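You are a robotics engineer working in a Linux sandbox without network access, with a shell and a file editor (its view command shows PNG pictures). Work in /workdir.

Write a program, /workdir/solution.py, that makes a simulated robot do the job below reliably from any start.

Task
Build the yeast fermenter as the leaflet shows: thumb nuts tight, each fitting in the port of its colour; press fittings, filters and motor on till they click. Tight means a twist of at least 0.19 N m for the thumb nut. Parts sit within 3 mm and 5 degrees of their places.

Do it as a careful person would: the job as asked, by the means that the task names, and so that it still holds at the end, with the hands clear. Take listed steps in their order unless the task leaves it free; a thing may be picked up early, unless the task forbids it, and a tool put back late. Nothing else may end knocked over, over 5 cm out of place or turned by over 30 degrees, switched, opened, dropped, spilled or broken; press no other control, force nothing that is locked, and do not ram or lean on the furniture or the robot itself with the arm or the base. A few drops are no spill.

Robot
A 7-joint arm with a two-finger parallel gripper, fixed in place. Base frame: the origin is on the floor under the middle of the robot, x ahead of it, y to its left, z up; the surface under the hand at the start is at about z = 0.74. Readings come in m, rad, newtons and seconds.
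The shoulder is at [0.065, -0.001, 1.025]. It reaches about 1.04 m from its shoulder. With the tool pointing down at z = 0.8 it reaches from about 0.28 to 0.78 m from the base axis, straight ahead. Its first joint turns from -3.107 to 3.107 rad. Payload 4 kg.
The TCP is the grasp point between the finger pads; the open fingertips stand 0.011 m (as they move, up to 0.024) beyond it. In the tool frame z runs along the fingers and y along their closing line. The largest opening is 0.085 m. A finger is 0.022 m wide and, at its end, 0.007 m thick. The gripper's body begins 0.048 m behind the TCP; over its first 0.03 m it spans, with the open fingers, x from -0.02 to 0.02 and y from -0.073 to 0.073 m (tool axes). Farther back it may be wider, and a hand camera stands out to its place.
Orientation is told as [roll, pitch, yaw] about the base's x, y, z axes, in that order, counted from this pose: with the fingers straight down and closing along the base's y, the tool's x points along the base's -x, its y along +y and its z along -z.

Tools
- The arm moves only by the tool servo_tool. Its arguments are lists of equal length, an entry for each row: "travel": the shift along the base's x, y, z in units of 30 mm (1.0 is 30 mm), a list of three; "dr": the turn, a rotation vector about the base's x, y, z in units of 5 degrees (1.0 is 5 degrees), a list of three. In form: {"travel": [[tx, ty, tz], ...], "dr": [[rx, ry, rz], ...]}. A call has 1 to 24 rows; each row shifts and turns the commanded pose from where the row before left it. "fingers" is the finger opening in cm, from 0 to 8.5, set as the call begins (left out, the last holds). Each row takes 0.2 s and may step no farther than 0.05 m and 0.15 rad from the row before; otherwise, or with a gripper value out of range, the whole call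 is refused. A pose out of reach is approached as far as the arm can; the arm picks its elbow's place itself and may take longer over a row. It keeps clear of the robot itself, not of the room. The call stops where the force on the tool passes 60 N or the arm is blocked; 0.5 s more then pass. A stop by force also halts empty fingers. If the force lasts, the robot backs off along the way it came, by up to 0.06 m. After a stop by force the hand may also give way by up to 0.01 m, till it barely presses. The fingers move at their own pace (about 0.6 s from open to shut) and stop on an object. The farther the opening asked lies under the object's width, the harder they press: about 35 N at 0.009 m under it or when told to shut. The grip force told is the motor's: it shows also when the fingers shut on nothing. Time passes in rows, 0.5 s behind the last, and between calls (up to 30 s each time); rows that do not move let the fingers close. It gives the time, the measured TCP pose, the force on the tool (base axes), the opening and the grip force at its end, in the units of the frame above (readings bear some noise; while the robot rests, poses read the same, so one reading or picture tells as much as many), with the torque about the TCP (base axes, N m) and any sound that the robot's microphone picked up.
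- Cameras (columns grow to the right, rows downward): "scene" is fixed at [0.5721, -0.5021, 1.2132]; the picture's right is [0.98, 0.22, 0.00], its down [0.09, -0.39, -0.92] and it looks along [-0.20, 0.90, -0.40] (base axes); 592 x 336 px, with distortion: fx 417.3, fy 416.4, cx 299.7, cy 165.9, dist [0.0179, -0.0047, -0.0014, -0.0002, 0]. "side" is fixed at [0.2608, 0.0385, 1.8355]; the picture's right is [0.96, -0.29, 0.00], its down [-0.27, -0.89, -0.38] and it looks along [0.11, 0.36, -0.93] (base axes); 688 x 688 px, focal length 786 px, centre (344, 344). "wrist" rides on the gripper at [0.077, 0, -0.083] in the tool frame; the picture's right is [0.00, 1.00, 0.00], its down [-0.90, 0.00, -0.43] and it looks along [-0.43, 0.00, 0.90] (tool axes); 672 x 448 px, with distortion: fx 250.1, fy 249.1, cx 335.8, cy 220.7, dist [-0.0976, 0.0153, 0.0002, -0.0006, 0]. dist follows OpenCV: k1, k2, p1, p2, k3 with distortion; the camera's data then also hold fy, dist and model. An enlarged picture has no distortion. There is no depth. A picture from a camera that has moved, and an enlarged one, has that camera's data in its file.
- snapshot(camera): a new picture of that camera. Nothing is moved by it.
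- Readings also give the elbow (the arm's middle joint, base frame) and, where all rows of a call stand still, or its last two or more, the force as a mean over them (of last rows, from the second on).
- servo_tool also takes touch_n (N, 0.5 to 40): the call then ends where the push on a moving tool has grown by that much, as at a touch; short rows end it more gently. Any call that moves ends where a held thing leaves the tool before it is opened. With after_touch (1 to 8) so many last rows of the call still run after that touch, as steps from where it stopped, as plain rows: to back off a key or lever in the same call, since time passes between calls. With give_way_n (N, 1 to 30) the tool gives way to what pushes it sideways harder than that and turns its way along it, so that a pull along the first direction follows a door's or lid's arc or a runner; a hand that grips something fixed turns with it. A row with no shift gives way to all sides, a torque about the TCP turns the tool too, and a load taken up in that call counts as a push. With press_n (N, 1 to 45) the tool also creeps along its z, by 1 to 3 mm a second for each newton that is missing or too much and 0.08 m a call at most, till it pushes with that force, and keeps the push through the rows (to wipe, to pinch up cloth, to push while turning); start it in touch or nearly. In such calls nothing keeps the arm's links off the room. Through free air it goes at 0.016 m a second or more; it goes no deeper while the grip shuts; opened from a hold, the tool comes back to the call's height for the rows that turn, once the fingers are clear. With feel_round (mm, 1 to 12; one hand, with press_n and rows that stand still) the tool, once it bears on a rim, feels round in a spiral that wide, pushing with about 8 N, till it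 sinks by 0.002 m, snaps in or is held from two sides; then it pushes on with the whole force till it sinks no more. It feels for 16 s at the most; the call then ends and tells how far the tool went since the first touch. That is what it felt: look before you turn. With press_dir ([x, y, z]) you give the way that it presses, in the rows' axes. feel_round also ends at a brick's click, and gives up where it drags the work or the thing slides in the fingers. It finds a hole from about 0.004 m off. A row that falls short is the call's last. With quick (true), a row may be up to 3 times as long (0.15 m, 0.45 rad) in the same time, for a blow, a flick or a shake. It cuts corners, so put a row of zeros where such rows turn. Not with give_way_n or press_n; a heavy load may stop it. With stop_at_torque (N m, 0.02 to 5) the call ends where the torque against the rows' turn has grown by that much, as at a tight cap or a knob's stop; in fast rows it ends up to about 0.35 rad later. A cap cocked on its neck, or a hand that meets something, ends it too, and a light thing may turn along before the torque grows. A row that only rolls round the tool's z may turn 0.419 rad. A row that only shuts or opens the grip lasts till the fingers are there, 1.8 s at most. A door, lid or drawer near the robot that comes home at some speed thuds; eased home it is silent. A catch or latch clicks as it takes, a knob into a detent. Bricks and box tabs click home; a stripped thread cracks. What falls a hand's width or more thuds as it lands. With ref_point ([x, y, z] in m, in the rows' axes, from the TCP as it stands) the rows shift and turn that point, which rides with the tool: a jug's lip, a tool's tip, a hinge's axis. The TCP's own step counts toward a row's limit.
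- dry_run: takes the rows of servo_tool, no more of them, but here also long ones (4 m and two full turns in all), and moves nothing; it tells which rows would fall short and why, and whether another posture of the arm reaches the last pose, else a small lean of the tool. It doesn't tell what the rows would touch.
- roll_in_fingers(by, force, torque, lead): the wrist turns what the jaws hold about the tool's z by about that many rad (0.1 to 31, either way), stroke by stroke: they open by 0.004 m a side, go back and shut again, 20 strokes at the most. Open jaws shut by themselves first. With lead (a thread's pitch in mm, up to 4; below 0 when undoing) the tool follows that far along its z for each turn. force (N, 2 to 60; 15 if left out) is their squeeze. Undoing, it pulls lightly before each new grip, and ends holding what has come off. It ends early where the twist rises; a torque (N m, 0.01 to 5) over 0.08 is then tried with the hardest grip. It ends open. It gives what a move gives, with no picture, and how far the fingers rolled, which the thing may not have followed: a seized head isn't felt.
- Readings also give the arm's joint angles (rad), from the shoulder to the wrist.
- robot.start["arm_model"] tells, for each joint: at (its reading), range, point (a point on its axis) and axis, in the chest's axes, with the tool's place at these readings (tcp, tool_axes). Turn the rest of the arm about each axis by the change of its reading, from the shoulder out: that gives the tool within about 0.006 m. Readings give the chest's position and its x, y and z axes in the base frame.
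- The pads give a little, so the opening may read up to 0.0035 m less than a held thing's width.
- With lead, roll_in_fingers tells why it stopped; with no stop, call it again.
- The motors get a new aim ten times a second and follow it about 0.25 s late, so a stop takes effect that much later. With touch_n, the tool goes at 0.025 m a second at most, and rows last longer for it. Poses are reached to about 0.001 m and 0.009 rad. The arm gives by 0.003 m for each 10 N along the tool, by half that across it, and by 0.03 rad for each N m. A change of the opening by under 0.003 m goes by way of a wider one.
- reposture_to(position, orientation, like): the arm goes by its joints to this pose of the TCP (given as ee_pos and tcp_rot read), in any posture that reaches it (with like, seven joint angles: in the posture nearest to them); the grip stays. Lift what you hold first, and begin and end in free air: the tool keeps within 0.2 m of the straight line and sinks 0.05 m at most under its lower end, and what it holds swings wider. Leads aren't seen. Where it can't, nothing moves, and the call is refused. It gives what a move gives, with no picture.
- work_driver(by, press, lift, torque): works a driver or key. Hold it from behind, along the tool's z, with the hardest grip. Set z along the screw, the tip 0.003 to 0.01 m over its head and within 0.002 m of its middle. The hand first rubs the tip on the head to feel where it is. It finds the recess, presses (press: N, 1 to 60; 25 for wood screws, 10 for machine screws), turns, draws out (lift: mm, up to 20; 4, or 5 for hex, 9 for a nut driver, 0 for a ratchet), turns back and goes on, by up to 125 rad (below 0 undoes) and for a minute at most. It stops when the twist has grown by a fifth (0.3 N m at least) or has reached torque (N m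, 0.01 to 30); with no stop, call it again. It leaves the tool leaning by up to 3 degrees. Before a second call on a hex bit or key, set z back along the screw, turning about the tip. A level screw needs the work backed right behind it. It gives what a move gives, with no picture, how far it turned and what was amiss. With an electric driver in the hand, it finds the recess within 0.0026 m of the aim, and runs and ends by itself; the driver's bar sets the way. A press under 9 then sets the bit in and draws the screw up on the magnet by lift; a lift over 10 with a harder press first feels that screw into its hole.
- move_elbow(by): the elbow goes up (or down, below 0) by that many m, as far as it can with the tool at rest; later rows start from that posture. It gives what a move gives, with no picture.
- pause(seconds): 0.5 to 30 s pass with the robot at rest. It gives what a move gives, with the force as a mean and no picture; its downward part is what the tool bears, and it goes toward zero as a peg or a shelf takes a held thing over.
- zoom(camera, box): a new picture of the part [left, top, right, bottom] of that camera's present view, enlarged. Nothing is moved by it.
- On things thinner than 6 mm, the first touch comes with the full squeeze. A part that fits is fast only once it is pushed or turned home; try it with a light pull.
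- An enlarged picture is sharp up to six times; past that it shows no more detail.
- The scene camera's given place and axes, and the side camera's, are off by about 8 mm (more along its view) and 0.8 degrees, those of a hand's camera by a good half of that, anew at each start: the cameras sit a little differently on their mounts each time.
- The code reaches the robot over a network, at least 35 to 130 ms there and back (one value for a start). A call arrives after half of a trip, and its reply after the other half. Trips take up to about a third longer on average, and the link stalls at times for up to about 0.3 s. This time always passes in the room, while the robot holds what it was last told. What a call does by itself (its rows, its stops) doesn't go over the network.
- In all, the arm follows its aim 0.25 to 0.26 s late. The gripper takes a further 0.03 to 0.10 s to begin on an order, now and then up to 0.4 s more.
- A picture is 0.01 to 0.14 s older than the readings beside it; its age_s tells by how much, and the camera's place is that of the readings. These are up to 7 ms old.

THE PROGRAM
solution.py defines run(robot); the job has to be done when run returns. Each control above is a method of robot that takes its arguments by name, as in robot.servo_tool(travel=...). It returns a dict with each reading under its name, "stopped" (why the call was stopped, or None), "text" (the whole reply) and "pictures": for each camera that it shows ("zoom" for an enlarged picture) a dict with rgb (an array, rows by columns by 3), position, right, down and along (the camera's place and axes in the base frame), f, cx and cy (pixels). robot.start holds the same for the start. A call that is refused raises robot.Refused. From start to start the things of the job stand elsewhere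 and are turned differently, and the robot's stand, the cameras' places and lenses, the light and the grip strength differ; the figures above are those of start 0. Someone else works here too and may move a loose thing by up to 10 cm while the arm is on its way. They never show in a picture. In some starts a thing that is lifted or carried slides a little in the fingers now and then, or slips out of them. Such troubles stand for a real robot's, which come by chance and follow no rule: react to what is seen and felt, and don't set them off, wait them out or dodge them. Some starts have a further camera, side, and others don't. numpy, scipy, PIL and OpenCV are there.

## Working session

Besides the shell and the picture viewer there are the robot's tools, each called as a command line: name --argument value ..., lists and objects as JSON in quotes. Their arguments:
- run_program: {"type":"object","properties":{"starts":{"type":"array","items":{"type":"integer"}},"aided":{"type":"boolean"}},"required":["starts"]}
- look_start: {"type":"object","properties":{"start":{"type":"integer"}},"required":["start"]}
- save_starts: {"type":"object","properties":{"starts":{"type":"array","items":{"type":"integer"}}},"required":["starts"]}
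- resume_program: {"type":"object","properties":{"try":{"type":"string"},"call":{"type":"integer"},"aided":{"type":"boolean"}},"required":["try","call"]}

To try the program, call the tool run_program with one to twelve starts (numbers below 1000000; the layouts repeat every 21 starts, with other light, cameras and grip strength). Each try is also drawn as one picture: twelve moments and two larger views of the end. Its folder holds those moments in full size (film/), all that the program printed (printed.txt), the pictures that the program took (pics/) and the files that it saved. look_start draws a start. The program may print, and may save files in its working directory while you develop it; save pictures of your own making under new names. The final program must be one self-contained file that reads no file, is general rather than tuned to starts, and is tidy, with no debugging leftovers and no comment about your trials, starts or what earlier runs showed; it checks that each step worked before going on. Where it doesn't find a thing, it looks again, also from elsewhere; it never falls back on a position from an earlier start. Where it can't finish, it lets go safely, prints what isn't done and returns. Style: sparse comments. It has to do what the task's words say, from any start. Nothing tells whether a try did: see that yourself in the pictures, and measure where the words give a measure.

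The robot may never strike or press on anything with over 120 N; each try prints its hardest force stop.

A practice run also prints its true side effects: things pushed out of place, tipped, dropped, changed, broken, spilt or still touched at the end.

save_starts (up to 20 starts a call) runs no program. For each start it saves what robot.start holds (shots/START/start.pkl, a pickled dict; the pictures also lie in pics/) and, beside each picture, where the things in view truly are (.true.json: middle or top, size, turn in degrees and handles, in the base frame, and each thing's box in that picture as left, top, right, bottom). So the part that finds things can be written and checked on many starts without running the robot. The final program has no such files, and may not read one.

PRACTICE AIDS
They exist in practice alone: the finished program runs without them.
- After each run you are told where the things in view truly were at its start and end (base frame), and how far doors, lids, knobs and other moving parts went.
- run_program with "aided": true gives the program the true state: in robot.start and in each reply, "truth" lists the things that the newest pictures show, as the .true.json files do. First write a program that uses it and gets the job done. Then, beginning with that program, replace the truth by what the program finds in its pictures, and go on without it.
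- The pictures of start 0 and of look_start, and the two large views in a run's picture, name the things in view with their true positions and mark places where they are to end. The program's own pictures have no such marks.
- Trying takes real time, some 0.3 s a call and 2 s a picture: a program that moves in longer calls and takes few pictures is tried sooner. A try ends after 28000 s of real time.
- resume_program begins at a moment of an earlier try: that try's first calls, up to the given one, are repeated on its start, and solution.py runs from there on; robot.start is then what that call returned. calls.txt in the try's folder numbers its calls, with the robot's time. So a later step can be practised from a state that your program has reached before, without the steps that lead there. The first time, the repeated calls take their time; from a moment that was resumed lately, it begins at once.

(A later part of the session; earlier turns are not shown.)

```bash
cd /workdir; cat src/a_geo.py src/b_models.py src/c_vision.py
```

```text
"""Builds the yeast fermenter of the leaflet. Lengths are in mm and angles in rad."""
from contextlib import suppress
from functools import cached_property, lru_cache, partial
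from itertools import islice, product
from typing import NamedTuple

import cv2
import numpy as np
from scipy.ndimage import maximum_filter1d
from scipy.signal import fftconvolve
from scipy.spatial.transform import Rotation

BENCH = 740.0
UP = np.array([0.0, 0.0, 1.0])
FINGERS_DOWN = np.diag([-1.0, 1.0, -1.0])


class Trouble(Exception):
    """A step did not work."""


class BadGrip(Trouble):
    """The part has to be gripped anew."""


# ---------------------------------------------------------------- geometry

def spin(vector):
    return Rotation.from_rotvec(vector).as_matrix()


def turn(angle):
    return spin([0.0, 0.0, angle])


def twist(matrix):
    return Rotation.from_matrix(matrix).as_rotvec()


def wrap(angle):
    return (angle + np.pi) % (2 * np.pi) - np.pi


def unit(vector):
    return vector / (np.linalg.norm(vector, axis=-1, keepdims=True) + 1e-12)


def polar(radius, angle, z=0.0):
    return np.stack(np.broadcast_arrays(radius * np.cos(angle), radius * np.sin(angle), z), -1)


def bearing(vector):
    return np.arctan2(vector[1], vector[0])


def gap(a, b):
    return float(np.hypot(a[0] - b[0], a[1] - b[1]))


def axes_round(y, z):
    """Axes with this y, and z as near to the given one as can be."""
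    x = unit(np.cross(y, z))
    return np.column_stack([x, y, np.cross(x, y)])


class Pose:
    def __init__(self, p=(0.0, 0.0, 0.0), R=None):
        self.p = np.array(p, float)
        self.R = np.eye(3) if R is None else R

    def __matmul__(self, other):
        return Pose(self(other.p), self.R @ other.R)

    def __call__(self, points):
        points = np.asarray(points, float)
        return (points.reshape(-1, 3) @ self.R.T + self.p).reshape(points.shape)

    def inv(self):
        return Pose(-self.R.T @ self.p, self.R.T)

    def shifted(self, by):
        return Pose(self.p + by, self.R)

    def raised(self, by):
        return self.shifted(by * UP)

    def backed(self, by):
        return self.shifted(-by * self.R[:, 2])

    def turned(self, vector, about):
        R = spin(vector)
        return Pose(R @ (self.p - about) + about, R @ self.R)

    @property
    def yaw(self):
        return bearing(self.R[:, 1]) - np.pi / 2

    @property
    def lean(self):
        return float(np.arccos(np.clip(self.R[2, 2], -1, 1)))


def leaning(pose):
    """Axes with the same z as the pose, and a level y."""
    return turn(bearing(pose.R[:, 2])) @ spin([0.0, pose.lean, 0.0])


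def hand_axes(yaw, tilt=0.0):
    """Closing line level; a positive tilt points the fingers toward the camera's side."""
    return turn(yaw) @ spin([0.0, tilt, 0.0]) @ FINGERS_DOWN


# ---------------------------------------------------------------- shapes of the parts

class Round:
    """A solid of revolution, from the (radius, height) corners of its section."""
    CELL = 0.2

    def __init__(self, corners, at=(0.0, 0.0, 0.0), clear=False):
        self.corners, self.at = np.array(corners, float), np.array(at, float)
        self.low = self.corners[:, 1].min()
        cells = (self.corners - [0, self.low]) / self.CELL + [0, 2]
        solid = np.zeros((int(cells[:, 1].max()) + 4, int(cells[:, 0].max()) + 4), np.uint8)
        if not clear:
            cv2.fillPoly(solid, [np.round(cells).astype(np.int32)], 1)
        self.solid = cv2.erode(solid, np.ones((4, 4), np.uint8), anchor=(1, 1)) > 0

    def holds(self, points):
        q = points - self.at
        row = np.clip((q[..., 2] - self.low) / self.CELL + 2.5, 0, self.solid.shape[0] - 1)
        col = np.minimum(np.hypot(q[..., 0], q[..., 1]) / self.CELL + 0.5, self.solid.shape[1] - 1)
        return self.solid[row.astype(int), col.astype(int)]

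    def edges(self, eye, step):
        eye = eye - self.at
        for (r, z), (r2, z2) in zip(self.corners, np.roll(self.corners, -1, 0)):
            if r > 0:
                count = int(np.clip(2 * np.pi * r / step, 16, 150))
                around = np.arange(count) * 2 * np.pi / count
                yield polar(r, around, z) + self.at, polar(1.0, around + np.pi / 2)
            if min(r, r2) > 0 and abs(z2 - z) > 2:
                cosine = (r + (r2 - r) / (z2 - z) * (eye[2] - z)) / (np.hypot(*eye[:2]) + 1e-9)
                for side in (-1, 1) if abs(cosine) < 1 else ():
                    angle = bearing(eye) + side * np.arccos(cosine)
                    yield straight(polar(r, angle, z) + self.at, polar(r2, angle, z2) + self.at, step)


def straight(a, b, step):
    count = int(np.ceil(np.linalg.norm(b - a) / step))
    points = a + np.outer((np.arange(count) + 0.5) / count, b - a)
    return points, np.tile(unit(b - a), (count, 1))


class Model:
    """Round solids and loose straight edges; z = 0 is the underside."""

    def __init__(self, *rounds, lines=(), step=1.0):
        self.rounds, self.lines, self.step = rounds, lines, step
        self.corners = np.concatenate([r.corners + [np.hypot(*r.at[:2]), r.at[2]] for r in rounds]
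                                      + [[(np.hypot(*end[:2]), end[2]) for end in line] for line in lines])
        self.radius, self.height = self.corners.max(0)
        self.middle, self.size = self.height / 2 * UP, np.hypot(2 * self.radius, self.height)
        self.posts = [(np.zeros(3), self.radius, lines[0][0][2])] if lines else []
        for shape in rounds:
            steps = shape.corners[[not ((shape.corners >= c).all(1) & (shape.corners != c).any(1)).any() for c in shape.corners]]
            self.posts += [(shape.at, r, z) for r, z in steps]

    @cached_property
    def skin(self):
        sides = [np.linspace(a, b, 2 + int(gap(a, b) / 4)) for r in self.rounds for a, b in zip(r.corners, r.corners[1:])]
        radii, heights = np.concatenate([self.corners, *sides]).T
        return polar(radii[:, None], np.arange(12) * np.pi / 6, heights[:, None]).reshape(-1, 3)

    def lowest(self, pose):
        return pose.p[2] + (self.corners @ [-np.sin(pose.lean), np.cos(pose.lean)]).min()

    def resting(self, point, R):
        """The pose with the middle over the point and the lowest edge at its height."""
        pose = Pose(point - R @ self.middle, R)
        return pose.raised(point[2] - self.lowest(pose))

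    def holds(self, points):
        inside = (abs(points - self.middle) < [self.radius, self.radius, self.height / 2]).all(-1)
        inside[inside] = np.any([r.holds(points[inside]) for r in self.rounds], 0)
        return inside

    def edges(self, eye):
        found = [edge for r in self.rounds for edge in r.edges(eye, self.step)]
        found += [straight(a, b, self.step) for a, b in self.lines]
        points, tangents = (np.concatenate(part) for part in zip(*found))
        sight_lines = points[:, None] + unit(eye - points)[:, None] * np.geomspace(0.6, 130, 44)[:, None]
        seen = ~self.holds(sight_lines).any(1)
        return points[seen], tangents[seen]


def solid(*corners, at=(0.0, 0.0, 0.0)):
    return Round([(0, corners[0][1]), *corners, (0, corners[-1][1])], at)


def fins(count, inner, outer, thickness, z):
    return [(turn(a) @ [inner, y, z], turn(a) @ [outer, y, z])
            for a in np.arange(count) * 2 * np.pi / count for y in (-thickness / 2, thickness / 2)]


def head(z):
    return [(9.1, z), (9.1, z + 33), (8.2, z + 34)]


def nipple(z):
    return [(4, z), (4, z + 7), (2.5, z + 10)]


STUDS = polar(77.0, np.radians([90, 205, 335]))
COLOURS = ("orange", "green", "yellow", "blue", "red", "white")
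PORTS = dict(zip(COLOURS, polar(40.0, np.radians(60 * np.arange(6)), 18.0)))

BASE = Model(
    solid((90, 5), (90, 21), (89, 22), (60.5, 22.2), (55.3, 22.4), (55.3, 25), (51, 30)),
    Round([(11, 30), (11, 57.5), (6.7, 57.5), (4.2, 55), (4.2, 30)]),
    *[solid((4, 22), (4, 144), (3, 144), (3, 160), (2.2, 161), at=stud) for stud in STUDS], step=2.0)
PLATE = Model(
    Round([(4.5, 0), (66, 0), (66, 7.5), (15, 8), (15, 27.3), (13.5, 29.1), (4.5, 29.2)]),
    *[Round([(9.7, 8), (9.7, 17.7), (7.8, 18), (6.3, 16.3), (6.3, 8)], port * [1, 1, 0]) for port in PORTS.values()],
    *[Round([(3.6, 8), (3.6, 7.9)], stud) for stud in STUDS], step=1.5)
PLATE.posts += [(share * stud, 13, 8) for stud in STUDS for share in (0.85, 1)]
SHAFT = Model(solid((2.5, 0), (4, 2), (4, 28), (7, 28), (7, 34), (4, 34), (4, 131), (2.3, 135)), step=1.5)
IMPELLER = Model(
    Round([(4.2, 1.3), (5.6, 0), (8.7, 0), (8.7, 6), (17.7, 6), (17.7, 8), (8.7, 8), (8.7, 14), (5.6, 14), (4.2, 12.7)]),
    lines=fins(6, 11.5, 24, 1.5, 14))
SPACER = Model(Round([(4.2, 0), (8, 0), (8, 28), (5.6, 28), (4.2, 26.6)]))
GLASS = Model(Round([(55.8, 0), (60, 0), (60, 120), (55.8, 120)], clear=True), step=2.5)
CAGE = Model(*[Round([(51.5, z), (54.5, z), (54.5, z + 10), (51.5, z + 10)]) for z in (5.5, 85.5)],
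             lines=fins(4, 47, 53.5, 2, 100) + [(polar(r, a, 100), polar(r, a)) for a in np.arange(4) * np.pi / 2 for r in (47, 53)],
             step=2.5)
GASKET = Model(Round([(60.5, 0), (64.7, 0), (64.7, 12), (55.5, 12), (55.5, 9), (60.5, 9)]), step=2.5)
NUT = Model(Round([(4.2, 0), (7.8, 0), (7.8, 6), (13, 6), (13, 17), (3.2, 17), (3.2, 1)]))
PROBE = Model(solid((4, 0), (6, 3), (6, 100), *head(100)), step=1.5)
THIN_PROBE = Model(solid((1.5, 0), (2, 2), (2, 66), (6, 78), (6, 100), *head(100)), step=1.5)
SPARGER = Model(solid((5, 0), (5, 14), (3, 16), (3, 76), (6, 88), (6, 110), *head(110), *nipple(144)), step=1.5)
CONDENSER = Model(solid((4.5, 0), (6, 2), (6, 22), (9, 22), (9, 32), (11, 34), (11, 72), (8.8, 74.3), *nipple(74.3)))
PLUG = Model(solid((4.5, 0), (6, 2), (6, 22), (9.3, 22), (9.3, 41), (8.3, 42)))
FILTER = Model(solid((7.5, 0), (7.5, 13), (15, 14.5), (15, 19.5), (15, 24), (15, 28.7), (3, 31), (3, 37), (3.7, 38.5), (2.3, 43)))
MOTOR = Model(Round([(15.3, 0), (20, 0), (20, 14), (20, 73), (18, 75.5), (5.8, 75.5), (5.8, 81), (2.8, 81),
                     (2.8, 70), (0, 70), (0, 14), (15.3, 14)]))


# ---------------------------------------------------------------- pictures

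CAMERA = Pose([76.8, 0.0, -83.06], spin([0.0, np.radians(-25.5), 0.0]) @ turn(np.pi / 2))


def fingertips(opening):
    """How far the fingertips stand beyond the TCP."""
    return np.sqrt(57.15 ** 2 - (opening / 2 - 5.5) ** 2) - 33.0


def in_hand_body(points, opening):
    x, y, back = abs(points[..., 0]), abs(points[..., 1]) - opening / 2, fingertips(opening) - points[..., 2]
    pads = (x < 12) & (y > -0.4) & (y < 15) & (back > -1)
    links = (x < 21) & (y > -1.5 - 0.6 * np.maximum(back - 40, 0) * (opening > 20)) & (back > 36)
    links &= (y < 24 + 1.3 * (back - 36)) & (y + opening / 2 < 78)
    return pads | links | ((x < 22) & (y + opening / 2 < 45) & (points[..., 2] < -46))


class Lens:
    def __init__(self, picture):
        self.focal = np.float32([picture["f"], picture.get("fy", picture["f"])])
        self.centre = np.float32([picture["cx"] - 0.5, picture["cy"] - 0.5])
        self.dist = picture.get("dist")
        self.size = np.array(picture["rgb"].shape[1::-1])

    def project(self, points):
        depth = np.maximum(points[..., 2], 1e-3)
        x, y = points[..., 0] / depth, points[..., 1] / depth
        if self.dist is not None:
            k1, k2, p1, p2, k3 = self.dist
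            x, y = np.clip(x, -50, 50), np.clip(y, -50, 50)
            r2 = x * x + y * y
            k = 1 + r2 * (k1 + r2 * (k2 + r2 * k3))
            x, y = x * k + 2 * p1 * x * y + p2 * (r2 + 2 * x * x), y * k + p1 * (r2 + 2 * y * y) + 2 * p2 * x * y
        return np.stack([x * self.focal[0] + self.centre[0], y * self.focal[1] + self.centre[1]], -1)

    def shows(self, pixels, border=3):
        return ((pixels > border) & (pixels < self.size - 1 - border)).all(-1)


def camera_axes(picture):
    u, _, vt = np.linalg.svd(np.column_stack([picture["right"], picture["down"], picture["along"]]))
    return u @ vt


def sample(image, pixels, how=cv2.INTER_LINEAR):
    pixels = np.clip(pixels, -9, 9999).astype(np.float32)
    return cv2.remap(image, pixels, None, how, borderMode=cv2.BORDER_CONSTANT)


def edge_directions(image, floor):
    """Doubled-angle direction of the colour gradient, of length near 1 on any clear edge."""
    gx, gy = (cv2.Sobel(image, cv2.CV_32F, *order, scale=1 / 8) for order in ((1, 0), (0, 1)))
    xx, yy, xy = (cv2.transform(a * b, np.ones((1, 3), np.float32)) for a, b in ((gx, gx), (gy, gy), (gx, gy)))
    strength = xx + yy + floor ** 2
    return cv2.merge([(xx - yy) / strength, 2 * xy / strength])


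@lru_cache(maxsize=6)
def smoothed(view):
    return cv2.GaussianBlur(view.rgb.astype(np.float32), (0, 0), 0.7)


@lru_cache(maxsize=3)
def edge_field(view, blur):
    return cv2.GaussianBlur(edge_directions(smoothed(view), 2.0), (0, 0), max(blur, 0.5))


class View:
    """A wrist picture, with the hand's pose and the camera's place on the hand."""

    def __init__(self, picture, hand, mount, opening):
        self.rgb, self.lens, self.hand, self.opening = picture["rgb"], Lens(picture), hand, opening
        self.mount(mount)

    def mount(self, mount):
        self.camera = self.hand @ mount
        self.to_camera = self.camera.inv()

    def project(self, points):
        return self.lens.project(self.to_camera(points))

    def scale(self, point):
        return self.lens.focal[0] / max(self.to_camera(point)[2], 20.0)

    def shows(self, points, hiding=()):
        """Which of the points lie in the picture, and behind neither the hand nor a hiding (solid, pose)."""
        shown = self.lens.shows(self.project(points))
        for other, place in hiding:
            ends, eye = place.inv()(points[shown])[:, None], place.inv()(self.camera.p)
            shown[shown] = ~other.holds(ends + (eye - ends) * np.linspace(0.07, 0.9, 56)[:, None] ** 2).any(1)
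        out = points[shown] - self.camera.p
        depths = np.minimum(np.linspace(30, 170, 36), np.linalg.norm(out, axis=1, keepdims=True) - 0.6)
        rays = self.camera.p + unit(out)[:, None] * depths[..., None]
        shown[shown] = ~in_hand_body(self.hand.inv()(rays), self.opening).any(1)
        return shown

    def outline(self, model, pose, hiding=()):
        """The model's edges that this view should show, in the model's axes."""
        points, tangents = model.edges(pose.inv()(self.camera.p))
        seen = self.shows(pose(points), hiding)
        return points[seen], tangents[seen]

    def normals(self, points, tangents):
        pixels = self.project(points)
        along = unit(self.project(points + 0.05 * tangents) - pixels)
        return pixels, np.stack([-along[..., 1], along[..., 0]], -1)

    def agreement(self, points, tangents, places, blur):
        """For each row of places, how well edges run there as they do at the points."""
        n = self.normals(points, tangents)[1]
        seen = sample(edge_field(self, round(blur, 1)), self.lens.project(places))
        return seen[..., 0] @ (n[:, 0] ** 2 - n[:, 1] ** 2) + seen[..., 1] @ (2 * n[:, 0] * n[:, 1])

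    def snap(self, points, tangents, reach):
        """The nearest strong edge across each point: pixels, normals and weights."""
        pixels, n = self.normals(points, tangents)
        along = np.stack([n[:, 1], -n[:, 0]], 1)
        steps = np.arange(-np.ceil(1.5 * reach) - 1, np.ceil(1.5 * reach) + 1.1, 0.5)
        across = pixels[:, None] + n[:, None] * steps[:, None]
        colours = sum(sample(smoothed(self), across + along[:, None] * k, cv2.INTER_CUBIC) for k in (-1.5, 0, 1.5)) / 3
        slope, steps = np.linalg.norm(colours[:, 2:] - colours[:, :-2], axis=2), steps[1:-1]
        peak = np.zeros(slope.shape, bool)
        peak[:, 1:-1] = (slope[:, 1:-1] >= slope[:, 2:]) & (slope[:, 1:-1] > slope[:, :-2])
        peak &= self.lens.shows(across[:, 1:-1], 2)
        best = (peak * np.sqrt(slope) * np.exp(-0.5 * (steps / reach) ** 2)).argmax(1).clip(1, len(steps) - 2)
        rows = np.arange(len(best))
        before, top, after = (slope[rows, best + k] for k in (-1, 0, 1))
        offset = steps[best] + 0.25 * (before - after) / np.minimum(before - 2 * top + after, -1e-6)
        found = peak[rows, best]
        return pixels + n * np.where(found, offset, 0)[:, None], n, found * np.clip((top - 1.0) / 3, 0, 1)


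def best_views(views, points, count):
    worth = {view: view.shows(points).mean() ** 2 * view.scale(points.mean(0)) for view in views}
    return [view for view in sorted(worth, key=worth.get)[-count:] if worth[view]]


def settle(residuals, x, weights, tolerance):
    """Robust least squares; x is in units of its prior spread."""
    for _ in range(3):
        r = residuals(x)
        J = np.stack([(residuals(x + 1e-3 * e) - r) / 1e-3 for e in np.eye(len(x))], 1)
        w = weights / (1 + (r / tolerance) ** 2) ** 2
        x = x - np.linalg.solve(J.T @ (J * w[:, None]) + np.eye(len(x)), J.T @ (w * r) + x)
    return x


class Freedom:
    """How far a pose may be off: shifts and turns in the given axes, about a pivot."""

    def __init__(self, pose, spread, axes=np.eye(3), pivot=None):
        self.pose, self.spread, self.axes = pose, np.array(spread, float), axes
        self.pivot = pose.p if pivot is None else pivot

    def at(self, change):
        return self.pose.turned(self.axes @ change[3:], self.pivot).shifted(self.axes @ change[:3])

    def scores(self, views, model, changes, blur, hiding=()):
        R = spin(changes[:, 3:] @ self.axes.T)
        origins = R @ (self.pose.p - self.pivot) + self.pivot + changes[:, :3] @ self.axes.T
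        score = np.zeros(len(changes))
        for view in views:
            points, tangents = view.outline(model, self.pose, hiding)
            if len(points):
                stride = 1 + len(points) // 200
                points, tangents = points[::stride], tangents[::stride]
                turns = (view.to_camera.R @ R @ self.pose.R).astype(np.float32)
                for rows in np.array_split(np.arange(len(R)), 1 + len(R) // 2000):
                    places = (turns[rows].reshape(-1, 3) @ points.T.astype(np.float32)).reshape(len(rows), 3, -1)
                    places += view.to_camera(origins[rows])[..., None]
                    score[rows] += stride * view.agreement(self.pose(points), tangents @ self.pose.R.T, np.swapaxes(places, 1, 2),
                                                           blur * view.scale(self.pose(points.mean(0))))
        return score


def grid(*ranges):
    """All combinations of changes, from a (reach, step) or None for each of the six freedoms."""
    axes = [np.zeros(1) if r is None else np.arange(-int(r[0] / r[1]), int(r[0] / r[1]) + 1) * r[1] for r in ranges]
    return np.stack(np.meshgrid(*axes, indexing="ij"), -1).reshape(-1, 6)


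def refine(views, model, freedom, change, hiding=(), reaches=(1.2, 0.7, 0.4, 0.3)):
    """Pulls the model onto the edges; gives its pose and the share of its edges that are there."""
    x = change / np.maximum(freedom.spread, 1e-9)
    shown = [(view, *view.outline(model, freedom.at(change), hiding)) for view in views]
    shown = [(view, points, tangents) for view, points, tangents in shown if len(points) > 15]
    if not shown:
        return freedom.pose, 0.0
    scales = [view.scale(freedom.at(change)(points.mean(0))) for view, points, _ in shown]
    for reach in reaches:
        pose = freedom.at(x * freedom.spread)
        snapped = [view.snap(pose(points), tangents @ pose.R.T, max(reach * scale, 1.2))
                   for (view, points, tangents), scale in zip(shown, scales)]

        def residuals(x):
            moved = freedom.at(x * freedom.spread)
            return np.concatenate([((view.project(moved(points)) - pixels) * n).sum(1) / max(0.3 * scale, 1.0)
                                   for (view, points, _), (pixels, n, _), scale in zip(shown, snapped, scales)])

        weights = np.concatenate([w for _, _, w in snapped])
        x = settle(residuals, x, weights, max(reach / 0.3, 1.0))
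    return freedom.at(x * freedom.spread), float(np.mean(weights * (abs(residuals(x)) < 0.9)))


def fit(views, model, freedom, changes=None, blur=0.6, hiding=(), tries=3):
    """Refines the best few of the changes."""
    starts = [np.zeros(6)]
    if changes is not None:
        score, lever = freedom.scores(views, model, changes, blur, hiding), 0.4 * model.height + model.radius
        starts = []
        while len(starts) < tries and score.max() > -np.inf:
            starts.append(changes[score.argmax()])
            score[(abs(changes - starts[-1]) * np.repeat([1, lever], 3)).max(1) < 3.5 * blur] = -np.inf
    return max((refine(views, model, freedom, start, hiding) for start in starts), key=lambda found: found[1])


def calibrate(views, model, pose, mount):
    """The camera's place on the hand, from several views of one still thing."""
    spread = np.array([6, 6, 9, 0.01, 0.01, 0.01, 5, 5, 0.5, 0, 0, 0.05])
    freedom = Freedom(pose, spread[6:])

    def apply(x):
        change = x * spread
        moved = mount @ Pose(change[:3], spin(change[3:6]))
        for view in views:
            view.mount(moved)
        return moved, freedom.at(change[6:])

    # Each view is matched by itself first, since the camera's error displaces the thing differently in each.
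    x, snapped, shown = np.zeros(12), [], []
    for view in views:
        alone = Freedom(pose, [9, 9, 9, 0.02, 0.02, 0.05])
        seen, _ = fit([view], model, alone, grid((15, 1.5), (15, 1.5), (6, 6), None, None, (0.04, 0.04)), 1.1)
        shown.append(view.outline(model, seen))
        snapped.append(view.snap(seen(shown[-1][0]), shown[-1][1] @ seen.R.T, 1.5))

    def residuals(x):
        seen = apply(x)[1]
        return np.concatenate([((view.project(seen(points)) - pixels) * n).sum(1)
                               for view, (points, _), (pixels, n, _) in zip(views, shown, snapped)])

    for tolerance in (50, 6, 2, 1, 1):
        weights = np.concatenate([w for _, _, w in snapped])
        x = settle(residuals, x, weights, tolerance)
        moved, seen = apply(x)
        if tolerance <= 2:
            snapped = [view.snap(seen(points), tangents @ seen.R.T, 1.3) for view, (points, tangents) in zip(views, shown)]
    still = Freedom(seen, np.zeros(6))
    return moved, seen, min(refine([view], model, still, np.zeros(6), reaches=(0.3,))[1] for view in views)
```

```bash
cd /workdir; cat src/d_arm.py; cat dev/hooks.py dev/build.py dev/exp13.py dev/exp8.py
```

```text
# ---------------------------------------------------------------- the arm

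SHOULDER = np.array([60.0, 0.0, 1025.0])
UPPER_ARM, FOREARM, WRIST = 420.8, 314.4, 309.5


class Posture:
    """The arm at a pose of the hand, with the elbow up; `margin` tells how far the pose lies inside its reach."""

    def __init__(self, hand):
        x, y, z = hand.R.T
        self.wrist = hand.p - WRIST * z
        out = self.wrist - SHOULDER
        length = np.linalg.norm(out)
        bend = np.arccos(np.clip((length ** 2 + FOREARM ** 2 - UPPER_ARM ** 2) / (2 * length * FOREARM), -1, 1))
        slope = np.arcsin(out[2] / length) - bend
        self.forearm, self.side = polar(np.cos(slope), bearing(out), np.sin(slope)), polar(1.0, bearing(out) + np.pi / 2)
        flex, hinge = np.arccos(np.clip(self.forearm @ z, -1, 1)), unit(np.cross(self.forearm, z))
        over = hinge @ self.side < -0.35
        self.awkward = over or flex < 0.3
        self.roll = wrap(np.arctan2(x @ hinge, -y @ hinge) + np.pi * over)
        self.margin = min(UPPER_ARM + FOREARM - 8 - length, length - 255, 200 * (2.0 - flex))

    def underside(self):
        rim = np.array([48 * self.side, -48 * self.side, -48 * UP, 48 * np.cross(self.forearm, self.side)])
        return np.concatenate([self.wrist - back * self.forearm + rim for back in range(0, 200, 40)])


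@lru_cache(maxsize=100)
def hand_cloud(opening):
    """Points on the outside of the hand, in tool axes."""
    tip, half = fingertips(opening), opening / 2
    finger = [(11, half, tip - 36), (11, half, tip), (11, half + 7, tip), (11, half + 13.5, tip - 8),
              (11, half + 14, tip - 30), (19, half + 16, tip - 38), (14, half + 34, tip - 42),
              (14, 64 + 0.13 * opening, -62), (14, 64 + 0.13 * opening, -100)]
    knuckle = [(19, half + 1, tip - 38), (19, 13, -48), (20, 0, -48), (38, 0, -78)]
    points = [straight(np.multiply(a, [sx, sy, 1.0]), np.multiply(b, [sx, sy, 1.0]) + 1e-3, 7)[0]
              for chain in (finger, knuckle) for a, b in zip(chain, chain[1:]) for sx in (-1, 0, 1) for sy in (-1, 1)]
    points += [np.multiply(finger[1:3], [sx, sy, 1]) for sx in (-1, 1) for sy in (-1, 1)]
    around = np.arange(24) * np.pi / 12
    points += [polar(r, around, z) for r, z in ((40, -80), (44, -110), (47, -150), (48, -200), (48, -260))]
    camera = product(np.linspace(64, 101, 6), np.linspace(-16, 16, 5), (-74, -113))
    bracket = product((48, 56), (-10, 0, 10), (-96,))
    sensor = product(np.linspace(42, 78, 5), np.linspace(-49, 49, 13), (-138, -172))
    connector = product((-48, -58), (-14, -7, 0, 7, 14), (-79, -118))
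    return np.concatenate(points + [np.array([*camera, *bracket, *sensor, *connector])])


def prism(a, b, top, radius=0.0, half_width=0.0):
    """An obstacle that stands on the bench: a strip from a to b, grown by a radius."""
    return (a[0] + b[0]) / 2, (a[1] + b[1]) / 2, bearing(b - a), gap(a, b) / 2, half_width, radius, top


def beside(points, obstacles):
    """How far each point lies beside and above each obstacle near them."""
    def side(points, obstacles):
        x, y, angle, half_length, half_width, radius, _ = obstacles.T
        x, y = points[:, :1] - x, points[:, 1:2] - y
        u = abs(x * np.cos(angle) + y * np.sin(angle)) - half_length
        v = abs(y * np.cos(angle) - x * np.sin(angle)) - half_width
        return np.hypot(np.maximum(u, 0), np.maximum(v, 0)) + np.minimum(np.maximum(u, v), 0) - radius

    obstacles, middle = np.array(obstacles).reshape(-1, 7), points.mean(0)
    near = side(middle[None], obstacles)[0] < np.hypot(*(points - middle)[:, :2].T).max() + 30
    near &= obstacles[:, -1] > points[:, 2].min() - 30
    return side(points, obstacles[near]), points[:, 2:] - obstacles[near, -1]


class Obstacles(list):
    def holds(self, points):
        if not points.size:
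            return np.zeros(points.shape[:-1], bool)
        side, above = beside(points.reshape(-1, 3), self)
        return (np.maximum(side, above) < -1.5).any(1).reshape(points.shape[:-1])


def clearance(points, obstacles):
    side, above = beside(points, obstacles)
    apart = np.where((side > 0) & (above > 0), np.hypot(side, above), np.maximum(side, above))
    return apart.min(initial=30.0)


def strain(hand, opening, obstacles, lift):
    """What speaks against a pose of the hand: its reach, the wrist's angle, and the room round it and its way in."""
    posture = Posture(hand)
    roll, margin = abs(posture.roll), min(posture.margin, Posture(hand.raised(lift)).margin)
    if margin < 0 or roll > 2.75:
        return np.inf
    points = np.concatenate([hand(hand_cloud(opening)), hand(hand_cloud(opening)[::3] - 45 * UP), posture.underside()])
    room = min(clearance(points, obstacles), 20)
    if room < 0.5 or points[:, 2].min() < BENCH + 0.5:
        return np.inf
    return (0.6 * max(15 - margin, 0) + 5 * roll + 60 * max(roll - 2.1, 0) + 130 * posture.awkward
            + 1.2 * (20 - room) + 25 * max(4 - room, 0))


def rise_needed(points, obstacles, margin):
    side, above = beside(points, obstacles)
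    return margin - np.min(above[side < 20], initial=points[:, 2].min() - BENCH)


def between(start, goal, step):
    shift, rotation = goal.p - start.p, twist(goal.R @ start.R.T)
    rows = int(max(1, np.ceil(np.linalg.norm(shift) / step), np.ceil(np.linalg.norm(rotation) / 0.142)))
    return [Pose(start.p + shift * k / rows, spin(rotation * k / rows) @ start.R) for k in range(1, rows + 1)]


def paced(corners, step):
    """Rows along a chain of poses, with a gentle start and stop."""
    pairs = list(zip(corners, corners[1:]))
    turns = [twist(b.R @ a.R.T) for a, b in pairs]
    costs = [max(np.linalg.norm(b.p - a.p) / step, np.linalg.norm(w) / 0.14, 1e-6) for (a, b), w in zip(pairs, turns)]
    marks = np.concatenate([[0], np.cumsum(costs)])
    if marks[-1] < 0.01:
        return []
    shares = np.ones(int(np.ceil(marks[-1])) + 1)
    shares[[0, -1]] = 0.5
    poses = []
    for mark in np.cumsum(shares) / shares.sum() * marks[-1]:
        k = min(np.searchsorted(marks, mark), len(pairs)) - 1
        (a, b), s = pairs[k], (mark - marks[k]) / costs[k]
        poses.append(Pose(a.p + (b.p - a.p) * s, spin(turns[k] * s) @ a.R))
    return poses


class Arm:
    def __init__(self, robot):
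        self.robot, self.reply = robot, robot.start
        self.aim = self.hand
        self.mount = CAMERA
        self.lens = Lens(robot.start["pictures"]["wrist"])
        self.heard = ""

    @property
    def hand(self):
        R = Rotation.from_euler("xyz", self.reply["tcp_rot"]).as_matrix() @ FINGERS_DOWN
        return Pose(np.array(self.reply["ee_pos"]) * 1000, R)

    @property
    def opening(self):
        return self.reply["grip_width"] * 1000

    @property
    def force(self):
        return np.array(self.reply.get("mean force", self.reply["force"]))

    def is_at(self, pose, slack=3.0):
        return abs(self.hand.p - pose.p).max() < slack and abs(twist(self.hand.R @ pose.R.T)).max() < slack / 100

    def call(self, control, **arguments):
        try:
            self.reply = getattr(self.robot, control)(**arguments)
        except self.robot.Refused as refusal:
            raise Trouble(f"{control} was refused: {refusal}") from None
        self.heard += self.reply["text"]
        return self.reply

    def follow(self, poses, opening=None, **options):
        """Moves through the poses, one to a row; tells why it stopped short, if it did."""
        if opening is not None:
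            options["fingers"] = float(np.clip(opening, 0, 85)) / 10
        while poses:
            poses = between(self.aim, poses[0], 48) + poses[1:]
            chain, poses = [self.aim, *poses[:24]], poses[24:]
            self.call("servo_tool", **options,
                      travel=[((b.p - a.p) / 30).tolist() for a, b in zip(chain, chain[1:])],
                      dr=[(twist(b.R @ a.R.T) / np.radians(5)).tolist() for a, b in zip(chain, chain[1:])])
            arrived = self.is_at(chain[-1]) and not (self.reply["stopped"] or "press_n" in options)
            self.aim = chain[-1] if arrived else self.hand
            if self.reply["stopped"]:
                break
        return self.reply["stopped"]

    def line(self, goal, step=40.0, rest=0, **options):
        return self.follow(between(self.aim, goal, step) + [goal] * rest, **options)

    def fingers(self, opening):
        self.follow([self.aim], opening)

    def settle_at(self, goal, tolerance):
        """Goes to the goal and takes out what the arm misses it by, sideways."""
        if self.aim.p[2] - goal.p[2] > 25:
            self.descend(self.aim.p[2] - goal.p[2] - 15, 8)
        self.line(goal, 20, rest=2)
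        for _ in range(4):
            miss = (goal.p - self.hand.p) * [1, 1, 0]
            if abs(miss).max() < tolerance:
                break
            self.line(self.aim.shifted(0.7 * miss), rest=2)

    def descend(self, depth, touch, way=-UP):
        """Straight on, slowly at both ends, till the hand touches; tells if it did."""
        slow = np.arange(0.0, 12.0, 2.0)
        depths = np.unique(np.clip(np.concatenate([slow + 2, np.arange(12, depth - 10, 30), depth - slow]), 0, depth))
        return self.follow([self.aim.shifted(d * way) for d in depths], touch_n=touch)

    def way(self, goal, heights):
        """Poses across to the goal at these heights, turning the way that the wrist allows."""
        start = self.aim
        swing = wrap(bearing(goal.p - SHOULDER) - bearing(start.p - SHOULDER))
        yaw = Posture(goal).roll - self.reply["joint angles"][6] + swing
        yaw += wrap(goal.yaw - start.yaw - yaw)
        leans = [turn(-pose.yaw) @ pose.R for pose in (start, goal)]
        tipping = twist(leans[1] @ leans[0].T)
        poses = []
        for s, z in zip(np.linspace(0, 1, len(heights)), heights):
            p = start.p + (goal.p - start.p) * s
            pose = Pose([*p[:2], z], turn(start.yaw + yaw * s) @ spin(tipping * s) @ leans[0])
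            outward = polar(2.0, bearing(p - SHOULDER)) * (1 if gap(p, SHOULDER) < 400 else -1)
            for _ in range(80):
                if Posture(pose).margin >= 0:
                    break
                pose = pose.shifted(outward)
            poses.append(pose)
        return poses

    def travel(self, goal, body, obstacles, laden, opening):
        """Takes the body (points in tool axes) over the obstacles; a load goes calmly and no higher than it must."""
        heights = np.linspace(self.aim.p[2], goal.p[2], 31)
        if laden:
            heights[:] = heights.min()
        for _ in range(4):
            way = self.way(goal, heights)
            rises = np.array([rise_needed(pose(body), obstacles, 12 if laden else 18) for pose in way])
            if rises.max() < 0.5:
                break
            needed = maximum_filter1d((heights + rises) * (rises > 0), 3 if laden else 61)
            heights = np.maximum(heights, needed)
        heights = np.minimum(np.maximum.accumulate(heights), np.maximum.accumulate(heights[::-1])[::-1])
        way = self.way(goal, heights)
        if laden:
            up, on = [], paced([self.aim, *way, goal], 22)
        else:
            up, on = paced([self.aim, way[0]], 44), paced(way, 44) + paced([way[-1], goal], 44)
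        if (up and self.follow(up)) or self.follow(on + [goal] * 3, opening):
            raise Trouble(f"the arm stopped on its way: {self.reply['stopped']}")
        if abs(self.reply["joint angles"][2]) > 0.6:
            self.call("move_elbow", by=0.3)
            self.aim = self.hand
            self.line(goal, rest=3)

    def rise(self, height):
        if self.aim.p[2] < height:
            top = self.way(self.aim, [height])[0]
            self.follow(paced([self.aim, self.aim.raised((height - self.aim.p[2]) / 2), top], 40))

    def unwind(self):
        """Rises clear of everything and takes the usual posture."""
        self.rise(BENCH + 400)
        azimuth = bearing(self.aim.p - SHOULDER)
        self.reposture([Pose(SHOULDER * [1, 1, 0] + polar(radius, azimuth, BENCH + 400), hand_axes(azimuth + np.pi))
                        for radius in (480, 520, 440)])

    def reposture(self, goals):
        """Goes to the first goal that it can, with the elbow up and the wrist in the middle of its range."""
        for goal in goals:
            like = [float(bearing(goal.p - SHOULDER)), 0.3, 0.0, 1.4, 0.0, 1.3, float(Posture(goal).roll)]
            orientation = Rotation.from_matrix(goal.R @ FINGERS_DOWN).as_euler("xyz")
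            with suppress(Trouble):
                self.call("reposture_to", position=(goal.p / 1000).tolist(), orientation=orientation.tolist(), like=like)
                self.aim = self.hand
                return

    def view_of(self, points):
        """A wrist picture, enlarged to show just these points."""
        pixels = self.lens.project((self.hand @ self.mount).inv()(points))
        low, high = np.clip(pixels.min(0), 0, self.lens.size), np.clip(pixels.max(0), 0, self.lens.size)
        return self.view((low + high) / 2 / self.lens.size, np.clip(((high - low) / self.lens.size).max(), 1 / 6, 1))

    def view(self, middle=(0.5, 0.5), share=1.0):
        if share > 0.95:
            picture = self.robot.snapshot(camera="wrist")["pictures"]["wrist"]
        else:
            middle = np.clip(middle, share / 2, 1 - share / 2)
            box = np.concatenate([(middle + side * share / 2) * self.lens.size for side in (-1, 1)])
            picture = self.robot.zoom(camera="wrist", box=box.round().astype(int).tolist())["pictures"]["zoom"]
        return View(picture, Pose(self.hand.p, camera_axes(picture) @ CAMERA.R.T), self.mount, self.opening)




# ---- dev hooks
import pickle, time, re, os, sys, traceback
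np.set_printoptions(precision=2, suppress=True, linewidth=200)
COUNT = [0]
FITS = []
T0 = time.time()
TRUTH = {}
JOB = [None]
LOG = open('log.txt', 'w', buffering=1)
def log(*a): print(*a, file=LOG)


class Spy:
    def __init__(self, robot):
        self._r = robot; self.start = robot.start; self.Refused = robot.Refused

    def __getattr__(self, name):
        def f(**k):
            try: r = getattr(self._r, name)(**k)
            except self.Refused as e:
                COUNT[0] += 1; log(f'  #{COUNT[0]} REFUSED {name} {e}'); raise
            COUNT[0] += 1
            if r.get('truth') is not None: TRUTH[COUNT[0]] = r['truth']
            if name not in ('zoom', 'snapshot'):
                known = ('time_s','ee_pos','tcp_rot','force','mean force','ft_torque','grip_width','finger_force','joint angles','elbow','joints allow','chest')
                extra = [l for l in r['text'].split('\n') if l and not l.startswith(known)]
                o = {a: (round(b, 2) if isinstance(b, float) else b) for a, b in k.items() if a not in ('travel', 'dr', 'position', 'orientation', 'like') and b is not None}
                log(f"  #{COUNT[0]} t={r['time_s']:.0f}/{time.time()-T0:.0f} {name[:5]}{len(k.get('travel',[]))} {o or ''} p={np.round(np.array(r['ee_pos'])*1000,1).tolist()} F={r.get('mean force',r['force'])} T={r['ft_torque']} w={r['grip_width']*1000:.1f}/{r['finger_force']:.0f} j3,7={r['joint angles'][2]:.1f},{r['joint angles'][6]:.1f}", (r['stopped'] or '')[:90], [e[:300] for e in extra if not e.startswith('stopped in row')] or '')
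            return r
        return f


def overlay(v, model, pose, hiding=()):
    im = (255*(v.rgb/255.)**0.8).astype(np.uint8)[...,::-1].copy(); P, T = v.outline(model, pose, hiding)
    if len(P):
        sc = v.scale(pose(P.mean(0))); px, n, w = v.snap(pose(P), T@pose.R.T, max(1.2, 0.3*sc)); uv = v.project(pose(P))
        ok = (abs(((uv-px)*n).sum(1)) < 0.9*max(1, 0.3*sc)) & (w > 0.4)
        for u, o in zip(uv, ok): cv2.circle(im, tuple(np.round(u*16).astype(int)), 12, (255,255,0) if o else (255,0,255), -1, cv2.LINE_AA, 4)
    return im


def mname(model):
    return next((k for k, v in globals().items() if v is model and k.isupper()), 'X')


_fit, _vinit = fit, View.__init__
def _vi(self, picture, hand, mount, opening):
    _vinit(self, picture, hand, mount, opening); self.call = COUNT[0]
    with open('views.pkl', 'ab') as f:
        pickle.dump((COUNT[0], {k: (cv2.imencode('.png', v)[1] if k == 'rgb' else v) for k, v in picture.items()}, hand.p, hand.R, opening, mount.p, mount.R), f)
View.__init__ = _vi
QUIET = [0]
TN = dict(SHAFT='shaft', IMPELLER='impeller', SPACER='spacer', GLASS='glass', CAGE='cage', GASKET='gasket', PLATE='plate', NUT='nut', PROBE='probe', THIN_PROBE='probe', SPARGER='sparger', CONDENSER='condenser', PLUG='plug', FILTER='filter', MOTOR='motor', BASE='base')


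def true_off(model, pose, call):
    c = pose([0, 11.3 if model is PLATE else 0, model.height / 2])
    ts = [t for t in TRUTH.get(call, []) if TN.get(mname(model), '?') in t['name']]
    if not ts: return ''
    t = min(ts, key=lambda t: np.linalg.norm(np.array(t['centre']) * 1000 - c))
    return f"err={c - np.array(t['centre']) * 1000} ttilt={t['tilt']}"


def fit(views, model, freedom, changes=None, blur=0.6, hiding=(), *a, **k):
    pose, share = _fit(views, model, freedom, changes, blur, hiding, *a, **k)
    if QUIET[0]: return pose, share
    P = lambda p: (p.p, p.R)
    who = traceback.extract_stack()[-2].name
    if who == 'match': who = WHO[0]
    if not views: return pose, share
    FITS.append(dict(model=mname(model), who=who, views=[(v.call, P(v.hand), P(v.camera), v.opening) for v in views], pose=P(pose), share=share,
                     start=P(freedom.pose), spread=freedom.spread, axes=freedom.axes, pivot=freedom.pivot, hiding=[(mname(m), P(p)) for m, p in hiding], truth=TRUTH.get(views[-1].call)))
    log(f'  fit@{views[-1].call} {who} {mname(model)} {share:.2f} at={pose.p} d={freedom.axes.T @ (pose.p - freedom.pose.p)} r={np.degrees(freedom.axes.T @ twist(pose.R @ freedom.pose.R.T))}', true_off(model, pose, views[-1].call))
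    cv2.imwrite(f'fit_{views[-1].call:03d}_{mname(model)}.jpg', overlay(views[-1], model, pose, hiding)) if who != '<genexpr>' else 0
    pickle.dump(FITS, open('fits.pkl', 'wb'))
    return pose, share


def traced(cls, name, quiet=False, show=lambda self, a, r: r):
    old = getattr(cls, name)
    def new(self, *a, **k):
        QUIET[0] += quiet
        try: r = old(self, *a, **k)
        finally: QUIET[0] -= quiet
        log(f' {name}', *[x.name for x in a if isinstance(x, Part)], show(self, a, r))
        return r
    setattr(cls, name, new)
traced(Bench, 'find', True, lambda s, a, r: (r, a[0].pose and (a[0].pose.p, round(np.degrees(wrap(a[0].pose.yaw))))))
traced(Bench, 'examine', False, lambda s, a, r: f'{r[0]:.2f} {a[2]}')
traced(Bench, 'calibrate', True, lambda s, a, r: (r, (CAMERA.inv() @ s.arm.mount).p))
traced(Bench, 'choose', False, lambda s, a, r: r and f'{"PINCH " * r.makeshift}roll={Posture(r.hand).roll:.1f}{"!" if Posture(r.hand).awkward else ""} tilt={180-np.degrees(r.hand.lean):.0f} room={clearance(r.hand(hand_cloud(r.opening)), s.obstacles(a[1] if len(a) > 1 else None)):.1f} reach={Posture(r.hand).margin:.0f}')
traced(Job, 'insert', False, lambda s, a, r: f'{s.height_over(a[0]):.1f} miss={(s.carried.p - a[0].p)[:2]} lean={np.degrees(s.carried.lean):.1f}')
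traced(Job, 'screw')
def pstr(p): return p and f'{p.p} lean={np.degrees(p.lean):.0f} az={np.degrees(bearing(p.R[:, 2])):.0f}'
traced(Bench, 'identify', True, lambda s, a, r: [round(float(m), 2) for m, _ in r] + [a[2][:2].round()])
def _shown(s, a, r):
    if r: cv2.imwrite(f'insp_{COUNT[0]:03d}.jpg', np.hstack([overlay(v, a[0].model, a[0].pose) for v in LAST[0]]))
    m, pose, share = max(MERITS, key=lambda e: e[0], default=(0, None, 0)); MERITS.clear()
    if pose and not r: cv2.imwrite(f'nope_{COUNT[0]:03d}.jpg', np.hstack([overlay(v, a[0].model, pose) for v in LAST[0]]))
    pose = a[0].pose if r else pose
    return f'@{COUNT[0]} {a[1][:2].round()} {r} merit={m:.2f}/{share:.2f} {pstr(pose)} ' + (true_off(a[0].model, pose, COUNT[0]) if pose else '')
MERITS = []
_match = Bench.match
def _m(self, part, views, *a, **k):
    who = WHO[0] = sys._getframe(1).f_code.co_name
    m, pose = _match(self, part, views, *a, **k)
    if who == 'inspect': MERITS.append((m, pose, 0))
    if not QUIET[0]: log(f'   merit {m:.2f}')
    return m, pose
Bench.match = _m
WHO = [None]
traced(Bench, 'follow_base', False, lambda s, a, r: (s.base.pose.p, s.base.pose.yaw))
traced(Arm, 'unwind')
traced(Bench, 'inspect', True, _shown)
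LAST = [None]
traced(Bench, 'look_round', False, lambda s, a, r: LAST.__setitem__(0, r) or len(r))
traced(Job, 'pick', False, lambda s, a, r: f'slant={180 - np.degrees(s.in_hand.lean):.0f} tilt={180 - np.degrees(s.arm.hand.lean):.0f}')
traced(Job, 'set_down')
traced(Job, 'recover')
_tinit = Trouble.__init__
def _ti(self, *a): _tinit(self, *a); log('TROUBLE', *a); TROUBLES.append(f'#{COUNT[0]} {str(a[0])[:70]}')
Trouble.__init__ = _ti
TROUBLES = []


def freeze(x):
    if isinstance(x, Pose): return ('POSE', x.p, x.R)
    if isinstance(x, Obstacles): return list(x)
    if isinstance(x, Map): return ('MAP', [(getattr(v, 'folder', os.getcwd()), v.call) for v in x.views], x.gains)
    if isinstance(x, dict): return {k: freeze(v) for k, v in x.items()}
    return x
def thaw(x):
    if isinstance(x, tuple) and len(x) == 3 and isinstance(x[0], str) and x[0] == 'POSE': return Pose(x[1], x[2])
    if isinstance(x, dict): return {k: thaw(v) for k, v in x.items()}
    return x


def checkpoint(job, tag):
    s = dict(count=COUNT[0], tag=tag, job={k: v for k, v in job.__dict__.items() if k not in ('arm', 'parts', 'held', 'base', 'plate', 'glass', 'grip')}, held=job.held and job.held.name,
             parts={n: {k: v for k, v in p.__dict__.items() if k in ('pose', 'placed', 'sunk', 'home')} for n, p in job.parts.items()},
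             arm={k: v for k, v in job.arm.__dict__.items() if k in ('aim', 'mount')}, reply={k: v for k, v in job.arm.reply.items() if k != 'pictures'})
    pickle.dump(freeze(s), open(f'ck_{COUNT[0]}.pkl', 'wb'))
    log(f'== {COUNT[0]} {tag}')


def load_views(folder, calls, mount):
    out = []
    with open(folder + '/views.pkl', 'rb') as f:
        while len(out) < len(calls):
            c, pic, p, R, op, *_ = pickle.load(f)
            if c in calls:
                n, COUNT[0] = COUNT[0], c
                out.append(View(dict(pic, rgb=cv2.imdecode(pic['rgb'], 1)), Pose(p, R), mount, op)); COUNT[0] = n
    return out


def restore(robot, path):
    s = thaw(pickle.load(open(path, 'rb')))
    robot.start = dict(s['reply'], pictures=pickle.load(open('/workdir/shots/0/start.pkl', 'rb'))['pictures'])
    job = Job(robot); job.__dict__.update(s['job']); job.arm.__dict__.update(s['arm']); job.stands = Obstacles(job.stands); COUNT[0] = s['count']
    for n, p in s['parts'].items(): job.parts[n].__dict__.update(p)
    for k in ('first_map', 'last_map'):
        if m := s['job'].get(k): setattr(job, k, Map(load_views(os.path.dirname(path), [c for _, c in m[1]], job.arm.mount), job.middle, 600, m[2]))
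    job.held = job.parts[s['held']] if s['held'] else None
    return job, s['tag']


def dev_run(robot, skip=(), until=None, go_on=()):
    pickle.dump(robot.start.get('truth'), open('truth.pkl', 'wb'))
    robot = Spy(robot)
    job, tag = restore(robot, RESUME) if RESUME else (Job(robot), None)
    name = None
    try:
        for name, step in job.steps():
            if tag and name != tag: continue
            tag = None
            if name.startswith(skip): continue
            checkpoint(job, name)
            try: step()
            except Trouble:
                if not name.endswith(go_on): raise
                log('FAILED', name); TROUBLES.insert(0, 'FAILED ' + name); job.withdraw()
            if name == until: break
        end = 'END'
    except Trouble as e:
        end = f'GAVE UP at {name}'
    except Exception:
        log(traceback.format_exc()); end = f'CRASH at {name} ' + traceback.format_exc()[-200:]
    with suppress(Exception): job.withdraw()
    pickle.dump(TRUTH, open('truths.pkl', 'wb'))
    log(end); print(end, f'{time.time()-T0:.0f}s cpu {time.process_time():.0f}', [t for t in TROUBLES if 'left the tool' not in t][:4])
import sys,glob
# build.py final | build.py EXPFILE [RESUME_CK]
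src=''.join(open(f).read() for f in sorted(glob.glob('/workdir/src/*.py')))
if sys.argv[1]!='final':
    src+=open('/workdir/dev/hooks.py').read()+f"RESUME = {repr(sys.argv[2]) if len(sys.argv)>2 else None}\n"+open(sys.argv[1]).read()
open('/workdir/solution.py','w').write(src.rstrip()+'\n'); compile(src,'s','exec')
def forced(robot, names, p, limit=900):
    """Lets a part fall once, somewhere on its first carry."""
    rng = np.random.default_rng(int(abs(robot.start['ee_pos'][0] * 1e5)) + SEED)
    todo = {n for n in names if rng.random() < p}
    log('WILL DROP', todo)
    armed, began = [None], [0]
    follow, bring, install, insp = Arm.follow, Job.bring, Job.install, Bench.inspect
    def new_bring(self, *a):
        if self.held.name in todo: todo.discard(self.held.name); armed[0] = self
        return bring(self, *a)
    def new_follow(self, poses, opening=None, **k):
        job = armed[0]
        if job is None or len(poses) < 6: return follow(self, poses, opening, **k)
        armed[0] = None
        n = int(rng.integers(1, len(poses) - 3))
        if r := follow(self, poses[:n]): return r
        log('DROP', job.held.name, f'{n}/{len(poses)}', job.carried.p - BENCH * UP, f'to base {gap(job.carried.p, job.base.pose.p):.0f}')
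        follow(self, [self.aim] * 3, job.held.opening + 6)
        follow(self, [self.aim.raised(20), self.aim.raised(40)] + [self.aim.raised(40)] * 2)
        follow(self, [self.aim], 0)
        return 'the held thing left the tool (forced)'
    def new_install(self, *a):
        began[0] = time.time()
        return install(self, *a)
    def new_inspect(self, *a):
        if time.time() - began[0] > limit: raise Trouble('dev time limit')
        return insp(self, *a)
    search = Bench.search
    def new_search(self, *a):
        if time.time() - began[0] > limit: raise Trouble('dev time limit')
        return search(self, *a)
    Arm.follow, Job.bring, Job.install, Bench.inspect, Bench.search = new_follow, new_bring, new_install, new_inspect, new_search
    return rng
SEED = 1
EARLY = ['shaft', 'lower impeller', 'spacer', 'upper impeller', 'cage', 'gasket', 'head plate', 'nut 1', 'nut 2', 'nut 3']
LATE = ['yellow probe', 'green probe', 'red probe', 'plug', 'condenser', 'sparger', 'orange filter', 'blue filter', 'motor']
def run(robot):
    early = int(abs(robot.start['ee_pos'][1] * 1e4)) % 2
    forced(robot, EARLY if early else LATE, 0.45, 1500)
    dev_run(robot, skip=('tight',), until='nut 3' if early else None, go_on=('impeller', 'spacer', 'cage', 'gasket', '1', '2', '3', 'probe', 'plug', 'condenser', 'sparger', 'filter', 'shaft'))
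def run(robot):
    dev_run(robot)
```

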